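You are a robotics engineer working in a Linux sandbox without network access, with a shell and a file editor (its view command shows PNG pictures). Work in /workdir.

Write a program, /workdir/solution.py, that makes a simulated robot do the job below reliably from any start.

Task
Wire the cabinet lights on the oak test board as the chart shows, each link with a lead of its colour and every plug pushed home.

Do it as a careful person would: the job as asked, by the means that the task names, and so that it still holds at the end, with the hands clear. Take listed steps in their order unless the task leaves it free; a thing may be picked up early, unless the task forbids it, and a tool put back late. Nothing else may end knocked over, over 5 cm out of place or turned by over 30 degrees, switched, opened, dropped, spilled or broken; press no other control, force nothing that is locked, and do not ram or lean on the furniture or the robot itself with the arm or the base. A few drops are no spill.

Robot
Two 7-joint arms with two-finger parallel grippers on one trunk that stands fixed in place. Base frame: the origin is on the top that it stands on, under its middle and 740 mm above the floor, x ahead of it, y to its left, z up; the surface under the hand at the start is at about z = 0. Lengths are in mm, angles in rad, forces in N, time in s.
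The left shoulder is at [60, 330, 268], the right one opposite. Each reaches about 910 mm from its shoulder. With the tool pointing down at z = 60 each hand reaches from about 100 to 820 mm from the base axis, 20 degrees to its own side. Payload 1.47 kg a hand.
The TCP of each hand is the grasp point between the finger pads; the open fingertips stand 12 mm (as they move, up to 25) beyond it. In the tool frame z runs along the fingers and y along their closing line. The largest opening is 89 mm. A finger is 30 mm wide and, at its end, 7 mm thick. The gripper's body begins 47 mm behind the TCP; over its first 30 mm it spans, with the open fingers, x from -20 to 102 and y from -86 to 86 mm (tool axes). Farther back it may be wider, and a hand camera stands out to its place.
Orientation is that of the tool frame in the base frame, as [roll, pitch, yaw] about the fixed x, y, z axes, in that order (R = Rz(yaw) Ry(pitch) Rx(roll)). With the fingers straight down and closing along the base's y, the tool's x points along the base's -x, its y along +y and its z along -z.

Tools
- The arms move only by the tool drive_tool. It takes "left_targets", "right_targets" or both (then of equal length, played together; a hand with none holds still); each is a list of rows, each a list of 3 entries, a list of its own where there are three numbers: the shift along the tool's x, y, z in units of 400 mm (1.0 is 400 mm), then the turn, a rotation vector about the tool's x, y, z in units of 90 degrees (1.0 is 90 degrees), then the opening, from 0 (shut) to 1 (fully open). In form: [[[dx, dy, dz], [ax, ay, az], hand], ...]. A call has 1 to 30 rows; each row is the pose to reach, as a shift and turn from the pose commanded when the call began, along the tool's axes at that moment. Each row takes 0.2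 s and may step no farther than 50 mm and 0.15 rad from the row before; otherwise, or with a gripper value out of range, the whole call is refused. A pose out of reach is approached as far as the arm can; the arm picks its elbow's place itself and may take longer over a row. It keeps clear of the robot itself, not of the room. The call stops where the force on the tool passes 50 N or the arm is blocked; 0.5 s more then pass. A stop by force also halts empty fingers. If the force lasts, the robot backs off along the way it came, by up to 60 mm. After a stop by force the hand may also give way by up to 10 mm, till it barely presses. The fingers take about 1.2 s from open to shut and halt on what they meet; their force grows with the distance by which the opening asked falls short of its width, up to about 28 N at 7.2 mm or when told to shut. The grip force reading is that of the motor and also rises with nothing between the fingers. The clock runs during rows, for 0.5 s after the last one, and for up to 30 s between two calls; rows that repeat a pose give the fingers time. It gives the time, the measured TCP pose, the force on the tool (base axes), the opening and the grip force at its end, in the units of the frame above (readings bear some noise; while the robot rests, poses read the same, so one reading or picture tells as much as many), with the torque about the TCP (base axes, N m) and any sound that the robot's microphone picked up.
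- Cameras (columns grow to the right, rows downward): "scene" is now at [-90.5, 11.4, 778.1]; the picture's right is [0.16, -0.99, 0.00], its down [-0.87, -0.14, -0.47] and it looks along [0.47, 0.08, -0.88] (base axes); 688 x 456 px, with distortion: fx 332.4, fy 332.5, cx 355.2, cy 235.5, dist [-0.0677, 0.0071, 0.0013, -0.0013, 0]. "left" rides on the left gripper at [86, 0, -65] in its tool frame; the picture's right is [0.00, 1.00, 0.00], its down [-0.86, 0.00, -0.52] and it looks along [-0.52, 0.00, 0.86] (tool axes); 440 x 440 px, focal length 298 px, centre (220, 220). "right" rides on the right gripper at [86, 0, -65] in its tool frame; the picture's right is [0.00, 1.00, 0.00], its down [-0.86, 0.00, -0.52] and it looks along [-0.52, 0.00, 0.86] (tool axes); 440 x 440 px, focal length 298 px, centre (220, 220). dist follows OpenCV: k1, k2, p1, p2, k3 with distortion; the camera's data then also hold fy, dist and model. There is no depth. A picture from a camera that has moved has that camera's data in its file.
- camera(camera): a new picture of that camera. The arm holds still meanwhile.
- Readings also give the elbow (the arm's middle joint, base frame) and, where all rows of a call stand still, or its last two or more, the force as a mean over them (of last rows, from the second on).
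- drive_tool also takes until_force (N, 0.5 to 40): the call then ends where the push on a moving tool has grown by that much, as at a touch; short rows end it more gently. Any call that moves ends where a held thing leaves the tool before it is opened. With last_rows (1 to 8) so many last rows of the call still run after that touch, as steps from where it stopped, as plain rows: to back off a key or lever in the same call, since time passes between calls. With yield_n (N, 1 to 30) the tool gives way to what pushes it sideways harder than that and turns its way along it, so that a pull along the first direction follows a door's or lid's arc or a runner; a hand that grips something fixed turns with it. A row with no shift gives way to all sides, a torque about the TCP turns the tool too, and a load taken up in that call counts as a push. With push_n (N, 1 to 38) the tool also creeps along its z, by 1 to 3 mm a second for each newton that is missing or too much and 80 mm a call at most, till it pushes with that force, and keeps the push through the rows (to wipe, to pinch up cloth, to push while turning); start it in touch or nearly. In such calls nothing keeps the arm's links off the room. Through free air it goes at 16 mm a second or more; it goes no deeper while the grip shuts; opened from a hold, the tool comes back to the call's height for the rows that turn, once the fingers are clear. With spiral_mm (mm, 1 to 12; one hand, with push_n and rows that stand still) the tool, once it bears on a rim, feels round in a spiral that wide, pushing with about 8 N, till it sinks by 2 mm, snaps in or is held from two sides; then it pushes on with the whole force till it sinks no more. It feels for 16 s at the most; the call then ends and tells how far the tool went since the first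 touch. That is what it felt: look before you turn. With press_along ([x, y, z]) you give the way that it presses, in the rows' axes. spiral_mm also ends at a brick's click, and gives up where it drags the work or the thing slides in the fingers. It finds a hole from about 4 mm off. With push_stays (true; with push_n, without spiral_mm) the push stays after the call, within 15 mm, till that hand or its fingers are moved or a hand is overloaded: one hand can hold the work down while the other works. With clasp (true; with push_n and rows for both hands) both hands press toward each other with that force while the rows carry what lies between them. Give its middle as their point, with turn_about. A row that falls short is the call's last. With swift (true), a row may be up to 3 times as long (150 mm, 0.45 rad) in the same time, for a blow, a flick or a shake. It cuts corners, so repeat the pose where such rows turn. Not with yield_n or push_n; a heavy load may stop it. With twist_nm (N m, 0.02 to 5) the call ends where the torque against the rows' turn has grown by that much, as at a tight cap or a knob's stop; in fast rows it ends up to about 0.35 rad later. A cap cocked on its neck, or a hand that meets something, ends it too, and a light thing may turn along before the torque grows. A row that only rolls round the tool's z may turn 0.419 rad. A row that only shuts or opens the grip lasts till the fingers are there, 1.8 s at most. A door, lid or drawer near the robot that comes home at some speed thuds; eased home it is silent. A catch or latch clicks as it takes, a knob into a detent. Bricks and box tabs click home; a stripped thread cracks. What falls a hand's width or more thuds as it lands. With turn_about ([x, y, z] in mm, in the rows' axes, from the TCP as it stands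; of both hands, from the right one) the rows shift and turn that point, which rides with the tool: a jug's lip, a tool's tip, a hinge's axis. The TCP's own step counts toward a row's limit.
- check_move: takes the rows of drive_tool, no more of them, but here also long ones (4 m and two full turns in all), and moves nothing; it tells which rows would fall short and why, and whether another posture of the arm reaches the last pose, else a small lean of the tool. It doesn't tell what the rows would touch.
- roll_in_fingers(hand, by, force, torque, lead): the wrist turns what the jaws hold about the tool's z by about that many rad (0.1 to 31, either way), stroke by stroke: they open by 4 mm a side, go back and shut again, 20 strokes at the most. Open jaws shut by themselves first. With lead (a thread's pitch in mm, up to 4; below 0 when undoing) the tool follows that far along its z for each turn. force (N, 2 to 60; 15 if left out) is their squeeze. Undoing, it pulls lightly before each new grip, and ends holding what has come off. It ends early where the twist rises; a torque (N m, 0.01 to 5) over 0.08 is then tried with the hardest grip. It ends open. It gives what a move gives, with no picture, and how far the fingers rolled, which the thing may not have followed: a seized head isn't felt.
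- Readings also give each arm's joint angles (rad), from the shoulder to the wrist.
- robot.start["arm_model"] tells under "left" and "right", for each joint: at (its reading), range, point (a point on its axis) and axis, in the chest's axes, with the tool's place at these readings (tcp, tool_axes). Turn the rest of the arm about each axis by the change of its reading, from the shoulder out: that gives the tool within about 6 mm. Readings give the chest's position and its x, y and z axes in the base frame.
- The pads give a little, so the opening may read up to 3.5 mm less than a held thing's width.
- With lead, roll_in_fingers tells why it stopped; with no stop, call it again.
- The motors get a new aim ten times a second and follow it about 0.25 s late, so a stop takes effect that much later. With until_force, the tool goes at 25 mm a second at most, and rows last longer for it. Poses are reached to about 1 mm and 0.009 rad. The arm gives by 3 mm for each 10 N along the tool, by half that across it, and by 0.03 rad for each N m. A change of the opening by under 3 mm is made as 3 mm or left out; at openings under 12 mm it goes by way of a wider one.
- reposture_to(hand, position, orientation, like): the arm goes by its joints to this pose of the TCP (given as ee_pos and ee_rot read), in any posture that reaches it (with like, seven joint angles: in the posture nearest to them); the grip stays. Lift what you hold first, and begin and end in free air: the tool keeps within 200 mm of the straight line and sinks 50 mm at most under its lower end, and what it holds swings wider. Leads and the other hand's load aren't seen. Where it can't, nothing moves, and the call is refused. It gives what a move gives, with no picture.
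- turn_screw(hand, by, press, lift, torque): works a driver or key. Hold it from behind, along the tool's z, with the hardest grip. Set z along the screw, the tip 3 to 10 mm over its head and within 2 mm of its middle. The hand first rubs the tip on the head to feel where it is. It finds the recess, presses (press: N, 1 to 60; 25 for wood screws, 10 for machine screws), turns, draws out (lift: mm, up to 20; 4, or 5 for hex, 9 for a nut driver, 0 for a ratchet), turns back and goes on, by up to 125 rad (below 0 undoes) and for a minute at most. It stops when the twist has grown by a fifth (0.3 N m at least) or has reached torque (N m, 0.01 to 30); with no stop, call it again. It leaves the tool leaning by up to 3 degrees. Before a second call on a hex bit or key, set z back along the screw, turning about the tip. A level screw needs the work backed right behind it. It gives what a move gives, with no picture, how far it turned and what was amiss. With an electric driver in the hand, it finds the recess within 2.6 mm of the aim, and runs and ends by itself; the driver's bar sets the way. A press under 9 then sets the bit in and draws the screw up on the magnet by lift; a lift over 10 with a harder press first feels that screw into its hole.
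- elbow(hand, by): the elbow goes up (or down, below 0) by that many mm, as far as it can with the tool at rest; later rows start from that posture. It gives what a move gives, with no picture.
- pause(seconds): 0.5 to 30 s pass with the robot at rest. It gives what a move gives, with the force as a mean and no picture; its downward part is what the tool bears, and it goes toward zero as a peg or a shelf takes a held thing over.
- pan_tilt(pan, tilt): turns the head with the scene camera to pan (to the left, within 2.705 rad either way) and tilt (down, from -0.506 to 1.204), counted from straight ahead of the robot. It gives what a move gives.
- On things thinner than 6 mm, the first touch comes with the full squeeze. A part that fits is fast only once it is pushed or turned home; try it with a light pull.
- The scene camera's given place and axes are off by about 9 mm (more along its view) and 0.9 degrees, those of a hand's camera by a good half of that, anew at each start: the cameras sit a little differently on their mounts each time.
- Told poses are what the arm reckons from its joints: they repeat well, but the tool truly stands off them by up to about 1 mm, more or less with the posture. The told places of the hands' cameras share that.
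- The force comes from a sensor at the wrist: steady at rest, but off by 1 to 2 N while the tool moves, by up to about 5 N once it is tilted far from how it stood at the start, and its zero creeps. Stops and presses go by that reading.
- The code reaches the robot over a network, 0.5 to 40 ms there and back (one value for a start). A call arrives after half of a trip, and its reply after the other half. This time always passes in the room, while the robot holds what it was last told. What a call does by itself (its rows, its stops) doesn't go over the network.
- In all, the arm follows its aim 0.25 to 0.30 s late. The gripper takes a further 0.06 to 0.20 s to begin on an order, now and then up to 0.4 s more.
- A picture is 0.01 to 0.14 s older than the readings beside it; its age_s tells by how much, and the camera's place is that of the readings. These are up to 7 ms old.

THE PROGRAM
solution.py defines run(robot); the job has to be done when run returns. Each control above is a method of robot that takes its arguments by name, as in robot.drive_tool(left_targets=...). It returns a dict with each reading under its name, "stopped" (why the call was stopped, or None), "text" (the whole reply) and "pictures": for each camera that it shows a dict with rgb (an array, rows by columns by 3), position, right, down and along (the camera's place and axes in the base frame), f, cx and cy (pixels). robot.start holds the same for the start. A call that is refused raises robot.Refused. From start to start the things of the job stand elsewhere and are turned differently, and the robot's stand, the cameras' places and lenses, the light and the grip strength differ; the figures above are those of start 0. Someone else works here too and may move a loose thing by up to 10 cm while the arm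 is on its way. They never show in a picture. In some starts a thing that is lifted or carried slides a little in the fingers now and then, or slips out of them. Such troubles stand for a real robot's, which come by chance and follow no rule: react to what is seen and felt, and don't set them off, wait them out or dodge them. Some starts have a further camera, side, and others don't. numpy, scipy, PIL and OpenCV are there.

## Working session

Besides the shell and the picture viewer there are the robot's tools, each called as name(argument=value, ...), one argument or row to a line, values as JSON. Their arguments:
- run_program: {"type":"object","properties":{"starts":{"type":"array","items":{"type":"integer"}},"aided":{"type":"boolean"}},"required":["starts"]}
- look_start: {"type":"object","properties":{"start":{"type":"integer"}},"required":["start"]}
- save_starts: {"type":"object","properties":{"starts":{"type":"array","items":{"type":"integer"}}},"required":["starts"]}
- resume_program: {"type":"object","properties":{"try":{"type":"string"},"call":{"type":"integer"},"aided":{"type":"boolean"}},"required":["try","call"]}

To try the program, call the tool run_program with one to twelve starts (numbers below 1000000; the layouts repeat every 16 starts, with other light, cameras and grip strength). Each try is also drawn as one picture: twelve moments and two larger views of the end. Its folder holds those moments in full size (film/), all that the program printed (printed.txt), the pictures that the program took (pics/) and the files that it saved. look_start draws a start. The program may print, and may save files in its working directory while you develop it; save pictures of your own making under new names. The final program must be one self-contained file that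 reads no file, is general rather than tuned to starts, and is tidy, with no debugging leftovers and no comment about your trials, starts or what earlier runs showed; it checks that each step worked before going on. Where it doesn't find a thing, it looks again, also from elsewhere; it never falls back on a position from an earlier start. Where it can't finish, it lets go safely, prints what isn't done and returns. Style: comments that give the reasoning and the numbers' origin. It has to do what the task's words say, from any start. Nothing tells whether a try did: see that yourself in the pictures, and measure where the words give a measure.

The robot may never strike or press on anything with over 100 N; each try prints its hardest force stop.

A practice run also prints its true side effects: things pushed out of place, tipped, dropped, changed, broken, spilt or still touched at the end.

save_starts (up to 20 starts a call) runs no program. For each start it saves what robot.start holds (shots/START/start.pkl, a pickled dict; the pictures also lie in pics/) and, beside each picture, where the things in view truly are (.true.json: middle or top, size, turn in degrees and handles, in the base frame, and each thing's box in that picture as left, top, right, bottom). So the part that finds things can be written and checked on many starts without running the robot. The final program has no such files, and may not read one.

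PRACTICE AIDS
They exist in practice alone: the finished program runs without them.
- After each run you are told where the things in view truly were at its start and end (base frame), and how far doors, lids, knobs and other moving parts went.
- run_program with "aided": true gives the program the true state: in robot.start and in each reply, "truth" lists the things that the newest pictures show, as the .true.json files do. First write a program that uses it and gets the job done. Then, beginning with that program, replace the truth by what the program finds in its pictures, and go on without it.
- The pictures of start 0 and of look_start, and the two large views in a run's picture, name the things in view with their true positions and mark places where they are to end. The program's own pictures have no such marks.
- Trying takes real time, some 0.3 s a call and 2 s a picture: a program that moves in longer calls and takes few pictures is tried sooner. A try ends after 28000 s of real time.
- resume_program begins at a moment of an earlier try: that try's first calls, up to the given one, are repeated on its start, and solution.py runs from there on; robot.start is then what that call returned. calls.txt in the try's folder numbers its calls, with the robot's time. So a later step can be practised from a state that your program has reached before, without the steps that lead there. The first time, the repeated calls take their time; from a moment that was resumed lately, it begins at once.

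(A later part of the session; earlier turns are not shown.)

run_program(
  starts=[16,17,18,20,21,23,24,25,26,28,29,31],
  aided=true,
)

```text
start 16: the program ran to its end; ended at 527 s after 315 calls; force stops 0; side effects: none; picture: runs/015_start16/film.png
truly, at the start (base frame, mm): yellow lead middle [256.0, 277.0, 4.0]; yellow plug middle [353.0, 353.0, 7.0], turned -65.0 degrees; yellow plug middle [377.0, 299.0, 7.0], turned -70.0 degrees; red lead middle [321.0, 256.0, 3.0]; red plug middle [443.0, 240.0, 7.0], turned -109.0 degrees; red plug middle [418.0, 184.0, 7.0], turned -109.0 degrees; red lead middle [280.0, 109.0, 3.0]; red plug middle [401.0, 124.0, 7.0], turned -96.0 degrees; red plug middle [392.0, 65.0, 7.0], turned -94.0 degrees; black lead middle [314.0, 37.0, 4.0]; black plug middle [430.0, -5.0, 7.0], turned -123.0 degrees; black plug middle [396.0, -55.0, 7.0], turned -126.0 degrees; black lead middle [333.0, -206.0, 3.0]; black plug middle [432.0, -133.0, 7.0], turned -68.0 degrees; black plug middle [455.0, -189.0, 7.0], turned -68.0 degrees; black lead middle [262.0, -313.0, 3.0]
truly, at the end (base frame, mm): yellow lead middle [373.0, 326.0, 20.0]; yellow plug middle [478.0, 440.0, 36.0], turned -90.0 degrees; yellow plug middle [478.0, 211.0, 36.0], turned -90.0 degrees; red lead middle [363.0, 233.0, 17.0]; red plug middle [476.0, 305.0, 36.0], turned -90.0 degrees; red plug middle [476.0, 165.0, 36.0], turned -90.0 degrees; red lead middle [365.0, 37.0, 19.0]; red plug middle [476.0, 119.0, 36.0], turned -90.0 degrees; red plug middle [476.0, -49.0, 36.0], turned -90.0 degrees; black lead middle [362.0, -27.0, 19.0]; black plug middle [478.0, 35.0, 36.0], turned -90.0 degrees; black plug middle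 [478.0, -93.0, 36.0], turned -90.0 degrees; black lead middle [360.0, -226.0, 17.0]; black plug middle [478.0, -181.0, 36.0], turned -90.0 degrees; black plug middle [478.0, -268.0, 36.0], turned -90.0 degrees; black lead middle [373.0, -253.0, 22.0]
All links are plugged as the chart shows.
plugged 12 surveys 17 t 527 real 1252

start 17: the program ran to its end; ended at 543 s after 335 calls; force stops 0; side effects: none; picture: runs/015_start17/film.png
truly, at the start (base frame, mm): yellow lead middle [284.0, 321.0, 3.0]; yellow plug middle [400.0, 279.0, 7.0], turned -124.0 degrees; yellow plug middle [367.0, 229.0, 7.0], turned -124.0 degrees; red lead middle [233.0, 53.0, 3.0]; red plug middle [338.0, 113.0, 7.0], turned -74.0 degrees; red plug middle [355.0, 55.0, 7.0], turned -74.0 degrees; red lead middle [298.0, -58.0, 3.0]; red plug middle [404.0, 2.0, 7.0], turned -75.0 degrees; red plug middle [420.0, -56.0, 7.0], turned -75.0 degrees; black lead middle [272.0, -145.0, 4.0]; black plug middle [391.0, -110.0, 7.0], turned -88.0 degrees; black plug middle [391.0, -168.0, 7.0], turned -89.0 degrees; black lead middle [268.0, -207.0, 4.0]; black plug middle [391.0, -215.0, 6.0], turned -104.0 degrees; black plug middle [375.0, -268.0, 7.0], turned -110.0 degrees; black lead middle [259.0, -388.0, 3.0]
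truly, at the end (base frame, mm): yellow lead middle [373.0, 226.0, 20.0]; yellow plug middle [478.0, 340.0, 36.0], turned -90.0 degrees; yellow plug middle [478.0, 111.0, 36.0], turned -91.0 degrees; red lead middle [363.0, 133.0, 19.0]; red plug middle [476.0, 205.0, 37.0], turned -89.0 degrees; red plug middle [476.0, 65.0, 36.0], turned -90.0 degrees; red lead middle [365.0, -63.0, 20.0]; red plug middle [476.0, 19.0, 36.0], turned -90.0 degrees; red plug middle [476.0, -149.0, 37.0], turned -91.0 degrees; black lead middle [362.0, -131.0, 18.0]; black plug middle [478.0, -65.0, 36.0], turned -90.0 degrees; black plug middle [478.0, -193.0, 36.0], turned -90.0 degrees; black lead middle [360.0, -327.0, 17.0]; black plug middle [478.0, -281.0, 36.0], turned -90.0 degrees; black plug middle [478.0, -368.0, 36.0], turned -90.0 degrees; black lead middle [373.0, -354.0, 22.0]
All links are plugged as the chart shows.
plugged 12 surveys 18 t 543 real 1332

start 18: the program ran to its end; ended at 556 s after 350 calls; force stops 0; side effects: none; picture: runs/015_start18/film.png
truly, at the start (base frame, mm): yellow lead middle [339.0, 176.0, 3.0]; yellow plug middle [440.0, 247.0, 7.0], turned -68.0 degrees; yellow plug middle [462.0, 191.0, 7.0], turned -68.0 degrees; red lead middle [273.0, 91.0, 4.0]; red plug middle [396.0, 115.0, 7.0], turned -91.0 degrees; red plug middle [386.0, 59.0, 7.0], turned -91.0 degrees; red lead middle [286.0, 18.0, 4.0]; red plug middle [406.0, 2.0, 7.0], turned -109.0 degrees; red plug middle [384.0, -54.0, 6.0], turned -113.0 degrees; black lead middle [331.0, -158.0, 3.0]; black plug middle [446.0, -112.0, 7.0], turned -82.0 degrees; black plug middle [453.0, -171.0, 7.0], turned -81.0 degrees; black lead middle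 [250.0, -231.0, 3.0]; black plug middle [370.0, -241.0, 7.0], turned -107.0 degrees; black plug middle [359.0, -292.0, 7.0], turned -107.0 degrees; black lead middle [276.0, -334.0, 3.0]
truly, at the end (base frame, mm): yellow lead middle [373.0, 226.0, 19.0]; yellow plug middle [478.0, 340.0, 36.0], turned -90.0 degrees; yellow plug middle [478.0, 111.0, 36.0], turned -91.0 degrees; red lead middle [363.0, 133.0, 19.0]; red plug middle [476.0, 205.0, 37.0], turned -89.0 degrees; red plug middle [476.0, 65.0, 36.0], turned -90.0 degrees; red lead middle [365.0, -62.0, 20.0]; red plug middle [476.0, 19.0, 37.0], turned -90.0 degrees; red plug middle [476.0, -149.0, 37.0], turned -91.0 degrees; black lead middle [362.0, -132.0, 18.0]; black plug middle [478.0, -65.0, 36.0], turned -90.0 degrees; black plug middle [477.0, -193.0, 36.0], turned -90.0 degrees; black lead middle [360.0, -326.0, 17.0]; black plug middle [478.0, -281.0, 36.0], turned -90.0 degrees; black plug middle [478.0, -368.0, 36.0], turned -90.0 degrees; black lead middle [373.0, -353.0, 22.0]
All links are plugged as the chart shows.
plugged 12 surveys 18 t 556 real 1350

start 20: the program ran to its end; ended at 771 s after 465 calls; force stops 2, the hardest at 57 N; side effects: none; picture: runs/015_start20/film.png
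truly, at the start (base frame, mm): yellow lead middle [233.0, 336.0, 3.0]; yellow plug middle [342.0, 394.0, 7.0], turned -76.0 degrees; yellow plug middle [356.0, 336.0, 7.0], turned -76.0 degrees; red lead middle [220.0, 189.0, 3.0]; red plug middle [326.0, 253.0, 7.0], turned -74.0 degrees; red plug middle [338.0, 193.0, 7.0], turned -77.0 degrees; red lead middle [264.0, 156.0, 4.0]; red plug middle [384.0, 131.0, 6.0], turned -119.0 degrees; red plug middle [356.0, 77.0, 6.0], turned -113.0 degrees; black lead middle [208.0, -26.0, 3.0]; black plug middle [323.0, 20.0, 7.0], turned -82.0 degrees; black plug middle [331.0, -39.0, 7.0], turned -82.0 degrees; black lead middle [292.0, -104.0, 3.0]; black plug middle [412.0, -76.0, 7.0], turned -91.0 degrees; black plug middle [411.0, -136.0, 7.0], turned -91.0 degrees; black lead middle [256.0, -310.0, 3.0]
truly, at the end (base frame, mm): yellow lead middle [323.0, 326.0, 20.0]; yellow plug middle [428.0, 440.0, 36.0], turned -90.0 degrees; yellow plug middle [428.0, 211.0, 36.0], turned -91.0 degrees; red lead middle [313.0, 232.0, 18.0]; red plug middle [426.0, 305.0, 37.0], turned -90.0 degrees; red plug middle [426.0, 165.0, 36.0], turned -90.0 degrees; red lead middle [315.0, 38.0, 20.0]; red plug middle [426.0, 119.0, 35.0], turned -91.0 degrees; red plug middle [426.0, -49.0, 37.0], turned -91.0 degrees; black lead middle [312.0, -27.0, 18.0]; black plug middle [428.0, 35.0, 36.0], turned -90.0 degrees; black plug middle [427.0, -93.0, 36.0], turned -90.0 degrees; black lead middle [311.0, -242.0, 21.0]; black plug middle [427.0, -181.0, 36.0], turned -90.0 degrees; black plug middle [424.0, -268.0, 36.0], turned -90.0 degrees; black lead middle [323.0, -255.0, 24.0]
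Setback: SPLITTER 2: the plug didn't snap in.
Setback: SPLITTER 2: a hand didn't arrive (stopped in row 6 (right hand): the force on the tool changed by as much as was asked; the commanded pose now lies on the row's line, as far along as the tool got).
Setback: a hand didn't arrive (stopped in row 2 (right hand): the force on the tool passed its limit at 54 N (the readings are from after the stop); the commanded pose is now the measured one).
Setback: SPLITTER 2: something lies over the plug.
All links are plugged as the chart shows.
plugged 12 surveys 27 t 771 real 1782

start 21: the program ran to its end; ended at 578 s after 361 calls; force stops 0; side effects: none; picture: runs/015_start21/film.png
truly, at the start (base frame, mm): yellow lead middle [343.0, 307.0, 3.0]; yellow plug middle [440.0, 384.0, 7.0], turned -64.0 degrees; yellow plug middle [464.0, 329.0, 7.0], turned -66.0 degrees; red lead middle [261.0, 263.0, 4.0]; red plug middle [373.0, 215.0, 7.0], turned -121.0 degrees; red plug middle [341.0, 175.0, 7.0], turned -125.0 degrees; red lead middle [336.0, 74.0, 3.0]; red plug middle [441.0, 135.0, 7.0], turned -74.0 degrees; red plug middle [458.0, 78.0, 7.0], turned -74.0 degrees; black lead middle [266.0, -68.0, 3.0]; black plug middle [374.0, -8.0, 7.0], turned -75.0 degrees; black plug middle [389.0, -66.0, 7.0], turned -75.0 degrees; black lead middle [289.0, -160.0, 4.0]; black plug middle [411.0, -130.0, 7.0], turned -89.0 degrees; black plug middle [407.0, -190.0, 6.0], turned -90.0 degrees; black lead middle [250.0, -233.0, 4.0]
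truly, at the end (base frame, mm): yellow lead middle [373.0, 326.0, 20.0]; yellow plug middle [478.0, 440.0, 36.0], turned -90.0 degrees; yellow plug middle [478.0, 211.0, 36.0], turned -90.0 degrees; red lead middle [363.0, 233.0, 18.0]; red plug middle [476.0, 305.0, 36.0], turned -90.0 degrees; red plug middle [476.0, 165.0, 36.0], turned -90.0 degrees; red lead middle [365.0, 37.0, 21.0]; red plug middle [476.0, 119.0, 36.0], turned -90.0 degrees; red plug middle [476.0, -49.0, 37.0], turned -91.0 degrees; black lead middle [362.0, -27.0, 18.0]; black plug middle [478.0, 35.0, 36.0], turned -90.0 degrees; black plug middle [477.0, -93.0, 36.0], turned -90.0 degrees; black lead middle [360.0, -227.0, 17.0]; black plug middle [478.0, -181.0, 36.0], turned -90.0 degrees; black plug middle [478.0, -268.0, 36.0], turned -90.0 degrees; black lead middle [373.0, -253.0, 22.0]
All links are plugged as the chart shows.
plugged 12 surveys 18 t 578 real 1399

start 23: the program ran to its end; ended at 640 s after 432 calls; force stops 0; side effects: none; picture: runs/015_start23/film.png
truly, at the start (base frame, mm): yellow lead middle [288.0, 390.0, 3.0]; yellow plug middle [393.0, 454.0, 7.0], turned -73.0 degrees; yellow plug middle [411.0, 396.0, 7.0], turned -73.0 degrees; red lead middle [311.0, 262.0, 3.0]; red plug middle [433.0, 265.0, 7.0], turned -103.0 degrees; red plug middle [419.0, 206.0, 7.0], turned -103.0 degrees; red lead middle [271.0, 141.0, 3.0]; red plug middle [391.0, 158.0, 7.0], turned -96.0 degrees; red plug middle [385.0, 99.0, 7.0], turned -96.0 degrees; black lead middle [275.0, -20.0, 4.0]; black plug middle [378.0, 49.0, 7.0], turned -70.0 degrees; black plug middle [396.0, -5.0, 7.0], turned -70.0 degrees; black lead middle [315.0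, -64.0, 4.0]; black plug middle [438.0, -59.0, 6.0], turned -100.0 degrees; black plug middle [425.0, -117.0, 6.0], turned -102.0 degrees; black lead middle [280.0, -235.0, 3.0]
truly, at the end (base frame, mm): yellow lead middle [373.0, 376.0, 20.0]; yellow plug middle [478.0, 490.0, 36.0], turned -90.0 degrees; yellow plug middle [478.0, 261.0, 36.0], turned -90.0 degrees; red lead middle [363.0, 283.0, 19.0]; red plug middle [476.0, 355.0, 37.0], turned -89.0 degrees; red plug middle [476.0, 215.0, 36.0], turned -90.0 degrees; red lead middle [365.0, 87.0, 21.0]; red plug middle [476.0, 169.0, 36.0], turned -91.0 degrees; red plug middle [475.0, 1.0, 37.0], turned -91.0 degrees; black lead middle [362.0, 19.0, 18.0]; black plug middle [478.0, 85.0, 36.0], turned -90.0 degrees; black plug middle [478.0, -43.0, 36.0], turned -90.0 degrees; black lead middle [359.0, -170.0, 18.0]; black plug middle [477.0, -131.0, 36.0], turned -90.0 degrees; black plug middle [477.0, -218.0, 36.0], turned -90.0 degrees; black lead middle [374.0, -203.0, 20.0]
Setback: SPLITTER 2: something lies over the plug.
All links are plugged as the chart shows.
plugged 12 surveys 20 t 640 real 1477

start 24: the program ran to its end; ended at 536 s after 327 calls; force stops 0; side effects: none; picture: runs/015_start24/film.png
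truly, at the start (base frame, mm): yellow lead middle [275.0, 384.0, 3.0]; yellow plug middle [393.0, 348.0, 7.0], turned -121.0 degrees; yellow plug middle [362.0, 297.0, 7.0], turned -121.0 degrees; red lead middle [194.0, 178.0, 3.0]; red plug middle [300.0, 237.0, 7.0], turned -75.0 degrees; red plug middle [315.0, 179.0, 7.0], turned -75.0 degrees; red lead middle [230.0, 51.0, 3.0]; red plug middle [331.0, 101.0, 7.0], turned -78.0 degrees; red plug middle [357.0, 56.0, 7.0], turned -79.0 degrees; black lead middle [282.0, -29.0, 3.0]; black plug middle [405.0, -24.0, 7.0], turned -102.0 degrees; black plug middle [394.0, -82.0, 7.0], turned -102.0 degrees; black lead middle [199.0, -21.0, 4.0]; black plug middle [315.0, -44.0, 6.0], turned -114.0 degrees; black plug middle [302.0, -97.0, 6.0], turned -118.0 degrees; black lead middle [288.0, -274.0, 3.0]
truly, at the end (base frame, mm): yellow lead middle [323.0, 325.0, 19.0]; yellow plug middle [428.0, 440.0, 36.0], turned -90.0 degrees; yellow plug middle [428.0, 211.0, 36.0], turned -90.0 degrees; red lead middle [313.0, 233.0, 18.0]; red plug middle [426.0, 305.0, 36.0], turned -90.0 degrees; red plug middle [426.0, 165.0, 36.0], turned -90.0 degrees; red lead middle [315.0, 36.0, 20.0]; red plug middle [426.0, 119.0, 36.0], turned -90.0 degrees; red plug middle [426.0, -49.0, 37.0], turned -90.0 degrees; black lead middle [312.0, -31.0, 19.0]; black plug middle [428.0, 35.0, 36.0], turned -90.0 degrees; black plug middle [428.0, -93.0, 36.0], turned -90.0 degrees; black lead middle [310.0, -228.0, 19.0]; black plug middle [428.0, -181.0, 36.0], turned -89.0 degrees; black plug middle [428.0, -268.0, 36.0], turned -90.0 degrees; black lead middle [324.0, -254.0, 19.0]
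All links are plugged as the chart shows.
plugged 12 surveys 17 t 536 real 1217

start 25: the program ran to its end; ended at 549 s after 335 calls; force stops 0; side effects: none; picture: runs/015_start25/film.png
truly, at the start (base frame, mm): yellow lead middle [265.0, 252.0, 3.0]; yellow plug middle [388.0, 241.0, 7.0], turned -109.0 degrees; yellow plug middle [369.0, 184.0, 7.0], turned -109.0 degrees; red lead middle [332.0, 98.0, 3.0]; red plug middle [447.0, 137.0, 7.0], turned -86.0 degrees; red plug middle [452.0, 77.0, 7.0], turned -86.0 degrees; red lead middle [309.0, 5.0, 3.0]; red plug middle [430.0, 7.0, 7.0], turned -103.0 degrees; red plug middle [416.0, -52.0, 7.0], turned -103.0 degrees; black lead middle [266.0, -154.0, 3.0]; black plug middle [383.0, -115.0, 7.0], turned -86.0 degrees; black plug middle [387.0, -175.0, 7.0], turned -86.0 degrees; black lead middle [235.0, -234.0, 4.0]; black plug middle [361.0, -222.0, 7.0], turned -97.0 degrees; black plug middle [346.0, -284.0, 7.0], turned -100.0 degrees; black lead middle [310.0, -270.0, 3.0]
truly, at the end (base frame, mm): yellow lead middle [373.0, 225.0, 20.0]; yellow plug middle [478.0, 340.0, 36.0], turned -90.0 degrees; yellow plug middle [478.0, 111.0, 36.0], turned -90.0 degrees; red lead middle [362.0, 134.0, 19.0]; red plug middle [476.0, 205.0, 37.0], turned -89.0 degrees; red plug middle [475.0, 65.0, 37.0], turned -90.0 degrees; red lead middle [365.0, -63.0, 20.0]; red plug middle [476.0, 19.0, 36.0], turned -90.0 degrees; red plug middle [475.0, -149.0, 37.0], turned -92.0 degrees; black lead middle [362.0, -130.0, 18.0]; black plug middle [477.0, -65.0, 36.0], turned -90.0 degrees; black plug middle [478.0, -193.0, 36.0], turned -90.0 degrees; black lead middle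 [360.0, -328.0, 18.0]; black plug middle [478.0, -281.0, 36.0], turned -90.0 degrees; black plug middle [478.0, -368.0, 36.0], turned -90.0 degrees; black lead middle [374.0, -353.0, 18.0]
Setback: SPLITTER 3: something lies over the plug.
All links are plugged as the chart shows.
plugged 12 surveys 19 t 549 real 1237

start 26: the program ran to its end; ended at 831 s after 558 calls; force stops 0; side effects: none; picture: runs/015_start26/film.png
truly, at the start (base frame, mm): yellow lead middle [332.0, 289.0, 3.0]; yellow plug middle [445.0, 240.0, 7.0], turned -128.0 degrees; yellow plug middle [409.0, 192.0, 7.0], turned -128.0 degrees; red lead middle [315.0, 81.0, 3.0]; red plug middle [427.0, 128.0, 7.0], turned -82.0 degrees; red plug middle [436.0, 69.0, 7.0], turned -82.0 degrees; red lead middle [345.0, -81.0, 3.0]; red plug middle [439.0, -4.0, 7.0], turned -65.0 degrees; red plug middle [465.0, -58.0, 7.0], turned -65.0 degrees; black lead middle [309.0, -181.0, 3.0]; black plug middle [417.0, -121.0, 7.0], turned -75.0 degrees; black plug middle [432.0, -179.0, 7.0], turned -75.0 degrees; black lead middle [334.0, -311.0, 4.0]; black plug middle [428.0, -232.0, 6.0], turned -64.0 degrees; black plug middle [455.0, -285.0, 6.0], turned -61.0 degrees; black lead middle [311.0, -332.0, 6.0]
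truly, at the end (base frame, mm): yellow lead middle [373.0, 226.0, 20.0]; yellow plug middle [478.0, 340.0, 36.0], turned -90.0 degrees; yellow plug middle [478.0, 111.0, 36.0], turned -91.0 degrees; red lead middle [363.0, 135.0, 18.0]; red plug middle [476.0, 205.0, 37.0], turned -90.0 degrees; red plug middle [475.0, 65.0, 37.0], turned -91.0 degrees; red lead middle [365.0, -63.0, 21.0]; red plug middle [476.0, 19.0, 37.0], turned -90.0 degrees; red plug middle [475.0, -149.0, 37.0], turned -91.0 degrees; black lead middle [362.0, -131.0, 18.0]; black plug middle [478.0, -65.0, 36.0], turned -90.0 degrees; black plug middle [478.0, -193.0, 36.0], turned -90.0 degrees; black lead middle [360.0, -320.0, 19.0]; black plug middle [478.0, -281.0, 36.0], turned -90.0 degrees; black plug middle [478.0, -368.0, 36.0], turned -90.0 degrees; black lead middle [373.0, -353.0, 21.0]
Setback: SPLITTER 1: the plug didn't snap in.
All links are plugged as the chart shows.
plugged 12 surveys 28 t 831 real 1752

start 28: the program ran to its end; ended at 1193 s after 858 calls; force stops 1, the hardest at 50 N; side effects: none; picture: runs/015_start28/film.png
truly, at the start (base frame, mm): yellow lead middle [211.0, 229.0, 3.0]; yellow plug middle [331.0, 256.0, 7.0], turned -91.0 degrees; yellow plug middle [329.0, 196.0, 7.0], turned -91.0 degrees; red lead middle [283.0, 101.0, 4.0]; red plug middle [390.0, 157.0, 6.0], turned -77.0 degrees; red plug middle [405.0, 99.0, 6.0], turned -76.0 degrees; red lead middle [228.0, 63.0, 3.0]; red plug middle [345.0, 34.0, 7.0], turned -118.0 degrees; red plug middle [319.0, -19.0, 7.0], turned -118.0 degrees; black lead middle [267.0, -105.0, 3.0]; black plug middle [393.0, -106.0, 7.0], turned -100.0 degrees; black plug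 middle [377.0, -138.0, 7.0], turned -92.0 degrees; black lead middle [282.0, -186.0, 4.0]; black plug middle [400.0, -223.0, 6.0], turned -121.0 degrees; black plug middle [368.0, -274.0, 6.0], turned -122.0 degrees; black lead middle [308.0, -452.0, 3.0]
truly, at the end (base frame, mm): yellow lead middle [324.0, 225.0, 18.0]; yellow plug middle [428.0, 340.0, 36.0], turned -90.0 degrees; yellow plug middle [428.0, 111.0, 36.0], turned -90.0 degrees; red lead middle [199.0, 75.0, 3.0]; red plug middle [304.0, 150.0, 7.0], turned -62.0 degrees; red plug middle [300.0, 109.0, 7.0], turned -52.0 degrees; red lead middle [315.0, -64.0, 17.0]; red plug middle [426.0, 19.0, 36.0], turned -90.0 degrees; red plug middle [426.0, -149.0, 36.0], turned -90.0 degrees; black lead middle [329.0, -151.0, 26.0]; black plug middle [428.0, -65.0, 36.0], turned -89.0 degrees; black plug middle [428.0, -193.0, 36.0], turned -90.0 degrees; black lead middle [310.0, -327.0, 17.0]; black plug middle [428.0, -281.0, 36.0], turned -90.0 degrees; black plug middle [428.0, -368.0, 36.0], turned -90.0 degrees; black lead middle [323.0, -354.0, 22.0]
Setback: DIMMER OUT: a hand didn't arrive (stopped in row 3 (left hand): the force on the tool passed its limit at 50 N (the readings are from after the stop); the commanded pose is now the measured one).
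Setback: DRIVER OUT: something lies over the plug.
Setback: DIMMER IN: the fingers haven't the lead alone.
Setback: DRIVER OUT: the fingers haven't the lead alone.
Not done. Sockets still empty: DIMMER IN, DRIVER OUT
plugged 10 surveys 50 t 1193 real 2265

start 29: the program ran to its end; ended at 419 s after 226 calls; force stops 0; side effects: none; picture: runs/015_start29/film.png
truly, at the start (base frame, mm): yellow lead middle [323.0, 404.0, 3.0]; yellow plug middle [432.0, 462.0, 7.0], turned -76.0 degrees; yellow plug middle [446.0, 404.0, 7.0], turned -76.0 degrees; red lead middle [276.0, 212.0, 4.0]; red plug middle [376.0, 274.0, 7.0], turned -74.0 degrees; red plug middle [398.0, 226.0, 7.0], turned -73.0 degrees; red lead middle [339.0, 193.0, 3.0]; red plug middle [458.0, 180.0, 7.0], turned -107.0 degrees; red plug middle [440.0, 125.0, 7.0], turned -111.0 degrees; black lead middle [243.0, 50.0, 3.0]; black plug middle [364.0, 70.0, 7.0], turned -95.0 degrees; black plug middle [359.0, 11.0, 7.0], turned -95.0 degrees; black lead middle [315.0, -118.0, 3.0]; black plug middle [419.0, -51.0, 7.0], turned -71.0 degrees; black plug middle [438.0, -108.0, 7.0], turned -71.0 degrees; black lead middle [283.0, -222.0, 3.0]
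truly, at the end (base frame, mm): yellow lead middle [373.0, 376.0, 20.0]; yellow plug middle [478.0, 490.0, 36.0], turned -90.0 degrees; yellow plug middle [478.0, 261.0, 36.0], turned -90.0 degrees; red lead middle [363.0, 284.0, 19.0]; red plug middle [476.0, 355.0, 37.0], turned -89.0 degrees; red plug middle [476.0, 215.0, 36.0], turned -91.0 degrees; red lead middle [365.0, 84.0, 20.0]; red plug middle [476.0, 169.0, 36.0], turned -90.0 degrees; red plug middle [476.0, 1.0, 37.0], turned -91.0 degrees; black lead middle [362.0, 27.0, 18.0]; black plug middle [478.0, 85.0, 36.0], turned -90.0 degrees; black plug middle [478.0, -43.0, 36.0], turned -90.0 degrees; black lead middle [360.0, -177.0, 17.0]; black plug middle [478.0, -131.0, 36.0], turned -90.0 degrees; black plug middle [478.0, -218.0, 36.0], turned -90.0 degrees; black lead middle [373.0, -204.0, 23.0]
All links are plugged as the chart shows.
plugged 12 surveys 14 t 419 real 1021

start 31: the program ran to its end; ended at 1796 s after 991 calls; force stops 0; side effects: none; picture: runs/015_start31/film.png
truly, at the start (base frame, mm): yellow lead middle [278.0, 374.0, 3.0]; yellow plug middle [400.0, 356.0, 7.0], turned -112.0 degrees; yellow plug middle [377.0, 300.0, 7.0], turned -112.0 degrees; red lead middle [216.0, 172.0, 4.0]; red plug middle [327.0, 221.0, 7.0], turned -79.0 degrees; red plug middle [338.0, 164.0, 7.0], turned -83.0 degrees; red lead middle [322.0, 146.0, 3.0]; red plug middle [442.0, 160.0, 7.0], turned -98.0 degrees; red plug middle [434.0, 101.0, 7.0], turned -98.0 degrees; black lead middle [305.0, -90.0, 4.0]; black plug middle [399.0, -1.0, 6.0], turned -55.0 degrees; black plug middle [417.0, -60.0, 6.0], turned -59.0 degrees; black lead middle [278.0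, -96.0, 5.0]; black plug middle [404.0, -106.0, 7.0], turned -107.0 degrees; black plug middle [377.0, -165.0, 6.0], turned -117.0 degrees; black lead middle [328.0, -370.0, 3.0]
truly, at the end (base frame, mm): yellow lead middle [374.0, 326.0, 19.0]; yellow plug middle [478.0, 440.0, 36.0], turned -90.0 degrees; yellow plug middle [478.0, 211.0, 36.0], turned -91.0 degrees; red lead middle [362.0, 237.0, 20.0]; red plug middle [476.0, 305.0, 36.0], turned -90.0 degrees; red plug middle [476.0, 165.0, 37.0], turned -91.0 degrees; red lead middle [365.0, 37.0, 19.0]; red plug middle [476.0, 119.0, 36.0], turned -89.0 degrees; red plug middle [476.0, -49.0, 36.0], turned -91.0 degrees; black lead middle [333.0, 22.0, 10.0]; black plug middle [478.0, 35.0, 36.0], turned -90.0 degrees; black plug middle [385.0, -100.0, 6.0], turned -134.0 degrees; black lead middle [361.0, -235.0, 16.0]; black plug middle [478.0, -181.0, 36.0], turned -90.0 degrees; black plug middle [477.0, -268.0, 36.0], turned -90.0 degrees; black lead middle [323.0, -338.0, 12.0]
Setback: HOB IN: the plug didn't snap in.
Setback: SPLITTER 1: the plug didn't snap in.
Setback: SPLITTER 1: the plug didn't snap in.
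Setback: SPLITTER 1: the plug didn't snap in.
Not done. Sockets still empty: SPLITTER 1, SPLITTER 2
plugged 10 surveys 50 t 1796 real 3465
```

```bash
cd /workdir && ls && cat build.sh && wc -l src/* && cat src/p5_arms.py
```

```text
build.sh
pics
runs
shots
solution.py
src
start0
tmp
#!/bin/sh
# usage: build.sh final | dev [held]
cd /workdir
cat src/p[1-6]_*.py > solution.py
if [ "$1" = dev ]; then echo "DEV_HELD = ${2:-0}" >> solution.py; cat src/dev.py >> solution.py; fi
python3 -c "import ast;ast.parse(open('solution.py').read())" && wc -l solution.py
   89 src/dev.py
   21 src/e1.py
   25 src/e2.py
   24 src/e3.py
   29 src/e4.py
   17 src/e5.py
   22 src/e6.py
   59 src/explib.py
  216 src/p1_base.py
  120 src/p2_board.py
  278 src/p3_leads.py
  367 src/p4_plan.py
  157 src/p5_arms.py
  452 src/p6_job.py
 1876 total


# ---------------------------------------------------------------------------
# The arms
# ---------------------------------------------------------------------------

class Setback(Exception):
    """A step didn't come off; the table has to be looked at again."""


class Arms:
    """The robot, with its latest readings and the sounds heard."""

    def __init__(self, robot):
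        self.robot, self.readings, self.seated = robot, robot.start, 0
        self.hands = Hand(self, "left"), Hand(self, "right")

    def call(self, control, **arguments):
        """Use a control, and listen: a plug snaps as it goes home and pops as it comes out."""
        try:
            reply = getattr(self.robot, control)(**arguments)
        except self.robot.Refused as refusal:
            raise Setback(f"{control} was refused: {refusal}")
        for line in reply["text"].splitlines():
            if line.startswith("heard"):
                self.seated += line.count("snap") - line.count("pop")
        return reply

    def drive(self, courses, **options):
        """Play each hand's list of poses together. Gives why it stopped, or None."""
        count = max(len(poses) for poses in courses.values())
        for first in range(0, count, 30):
            rows = {hand.name + "_targets": hand.rows([poses[min(k, len(poses) - 1)]
                                                       for k in range(first, min(first + 30, count))])
                    for hand, poses in courses.items()}
            self.readings = self.call("drive_tool", **rows, **options)
            if self.readings["stopped"]:
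                return self.readings["stopped"]
        return None

    def travel(self, routes, step=45.0, **options):
        """Take the hands through free air, each along its (place, axes) waypoints."""
        for _ in range(2):
            stopped = self.drive({hand: hand.course(route, step) for hand, route in routes.items()}, **options)
            routes = {hand: route[-1:] for hand, route in routes.items() if not hand.is_at(*route[-1])}
            if not routes:
                return
            if stopped:
                break
        raise Setback(f"a hand didn't arrive ({stopped or 'out of reach'})")

    def set_fingers(self, hands, opening):
        for hand in hands:
            hand.asked = opening
        self.drive({hand: [(hand.place, hand.axes)] for hand in hands})


class Hand:
    """One arm with its gripper and its camera."""
    WIDEST = 89.0

    def __init__(self, arms, name):
        self.arms, self.name = arms, name
        self.side = 1 if name == "left" else -1
        self.asked = self.WIDEST  # the opening that the next rows ask for
        self.mount = None         # how its camera really sits
        self.board = None         # the board as this arm and camera reckon it

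    def reading(self, name):
        return np.array(self.arms.readings[f"{self.name}_{name}"], float)

    @property
    def place(self):
        return self.reading("ee_pos")

    @property
    def axes(self):
        return Rotation.from_euler("xyz", self.reading("ee_rot")).as_matrix()

    @property
    def opening(self):
        return float(self.reading("opening"))

    @property
    def joints(self):
        return self.reading("joint angles")

    def is_at(self, place, axes):
        return (np.linalg.norm(self.place - place) < 3.0
                and Rotation.from_matrix(self.axes.T @ axes).magnitude() < 0.03)

    def course(self, route, step):
        """Poses at most a step and 0.13 rad apart, from here through the waypoints."""
        poses = [(self.place, self.axes)]
        for place, axes in route:
            start, before = poses[-1]
            turn = Rotation.from_matrix(before.T @ axes).as_rotvec()
            count = int(max(np.linalg.norm(place - start) / step, np.linalg.norm(turn) / 0.13)) + 1
            poses += [(start + (place - start) * share, before @ Rotation.from_rotvec(turn * share).as_matrix())
                      for share in np.arange(1, count + 1) / count]
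        return poses[1:]

    def rows(self, poses):
        here, axes = self.place, self.axes
        return [[(axes.T @ (place - here) / 400).tolist(),
                 (Rotation.from_matrix(axes.T @ turned).as_rotvec() / (np.pi / 2)).tolist(),
                 self.asked / self.WIDEST] for place, turned in poses]

    def travel(self, *route, step=45.0):
        self.arms.travel({self: list(route)}, step)

    def draw(self, *route):
        """Travel with a lead in the fingers, and give up before it pulls hard on anything."""
        self.arms.travel({self: list(route)}, 20.0, until_force=7.0)

    def reaches(self, *route):
        """Whether the arm can follow these waypoints from here."""
        return "short" not in self.arms.call("check_move", **{self.name + "_targets": self.rows(route)})["text"]

    def take_posture(self, place, axes, joints):
        """Go to a pose by the joints, in the posture nearest to some angles."""
        self.arms.readings = self.arms.call(
            "reposture_to", hand=self.name, position=list(map(float, place)),
            orientation=Rotation.from_matrix(axes).as_euler("xyz").tolist(), like=list(joints))

    def set_fingers(self, opening):
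        self.arms.set_fingers([self], opening)

    def feel(self, poses, force):
        """Go through poses till something is touched. Gives whether it was."""
        return self.arms.drive({self: poses}, until_force=force) is not None

    def push(self, force, **options):
        """Press towards the camera's side for 2 s, or as long as a spiral takes."""
        self.arms.drive({self: [(self.place, self.axes)] * 10}, push_n=force, press_along=[1, 0, 0], **options)

    def picture(self):
        picture = self.arms.call("camera", camera=self.name)["pictures"][self.name]
        axes = np.stack([picture["right"], picture["down"], picture["along"]], 1)
        return View(picture["rgb"], np.array(picture["position"], float), axes,
                    (picture["f"], picture["cx"], picture["cy"]))

    def calibrate(self, shots):
        """Fit the camera's mount to (picture, opening) pairs, the last taken here."""
        told = shots[-1][0]
        error, agreeing = fit_mount([(view.rgb, opening) for view, opening in shots], told.lens)
        place, axes = mount_pose(error)
        self.mount = error, told.axes.T @ (self.place + self.axes @ place - told.place), MOUNT_AXES.T @ axes
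        return agreeing

    def look(self):
        """A picture with the camera's true pose, and the fingers masked."""
        view = self.picture()
        error, shift, turn = self.mount
        view.place, view.axes = view.place + view.axes @ shift, view.axes @ turn
        view.free = finger_mask(self.opening, error, view.lens, view.free.shape)
        return view
```

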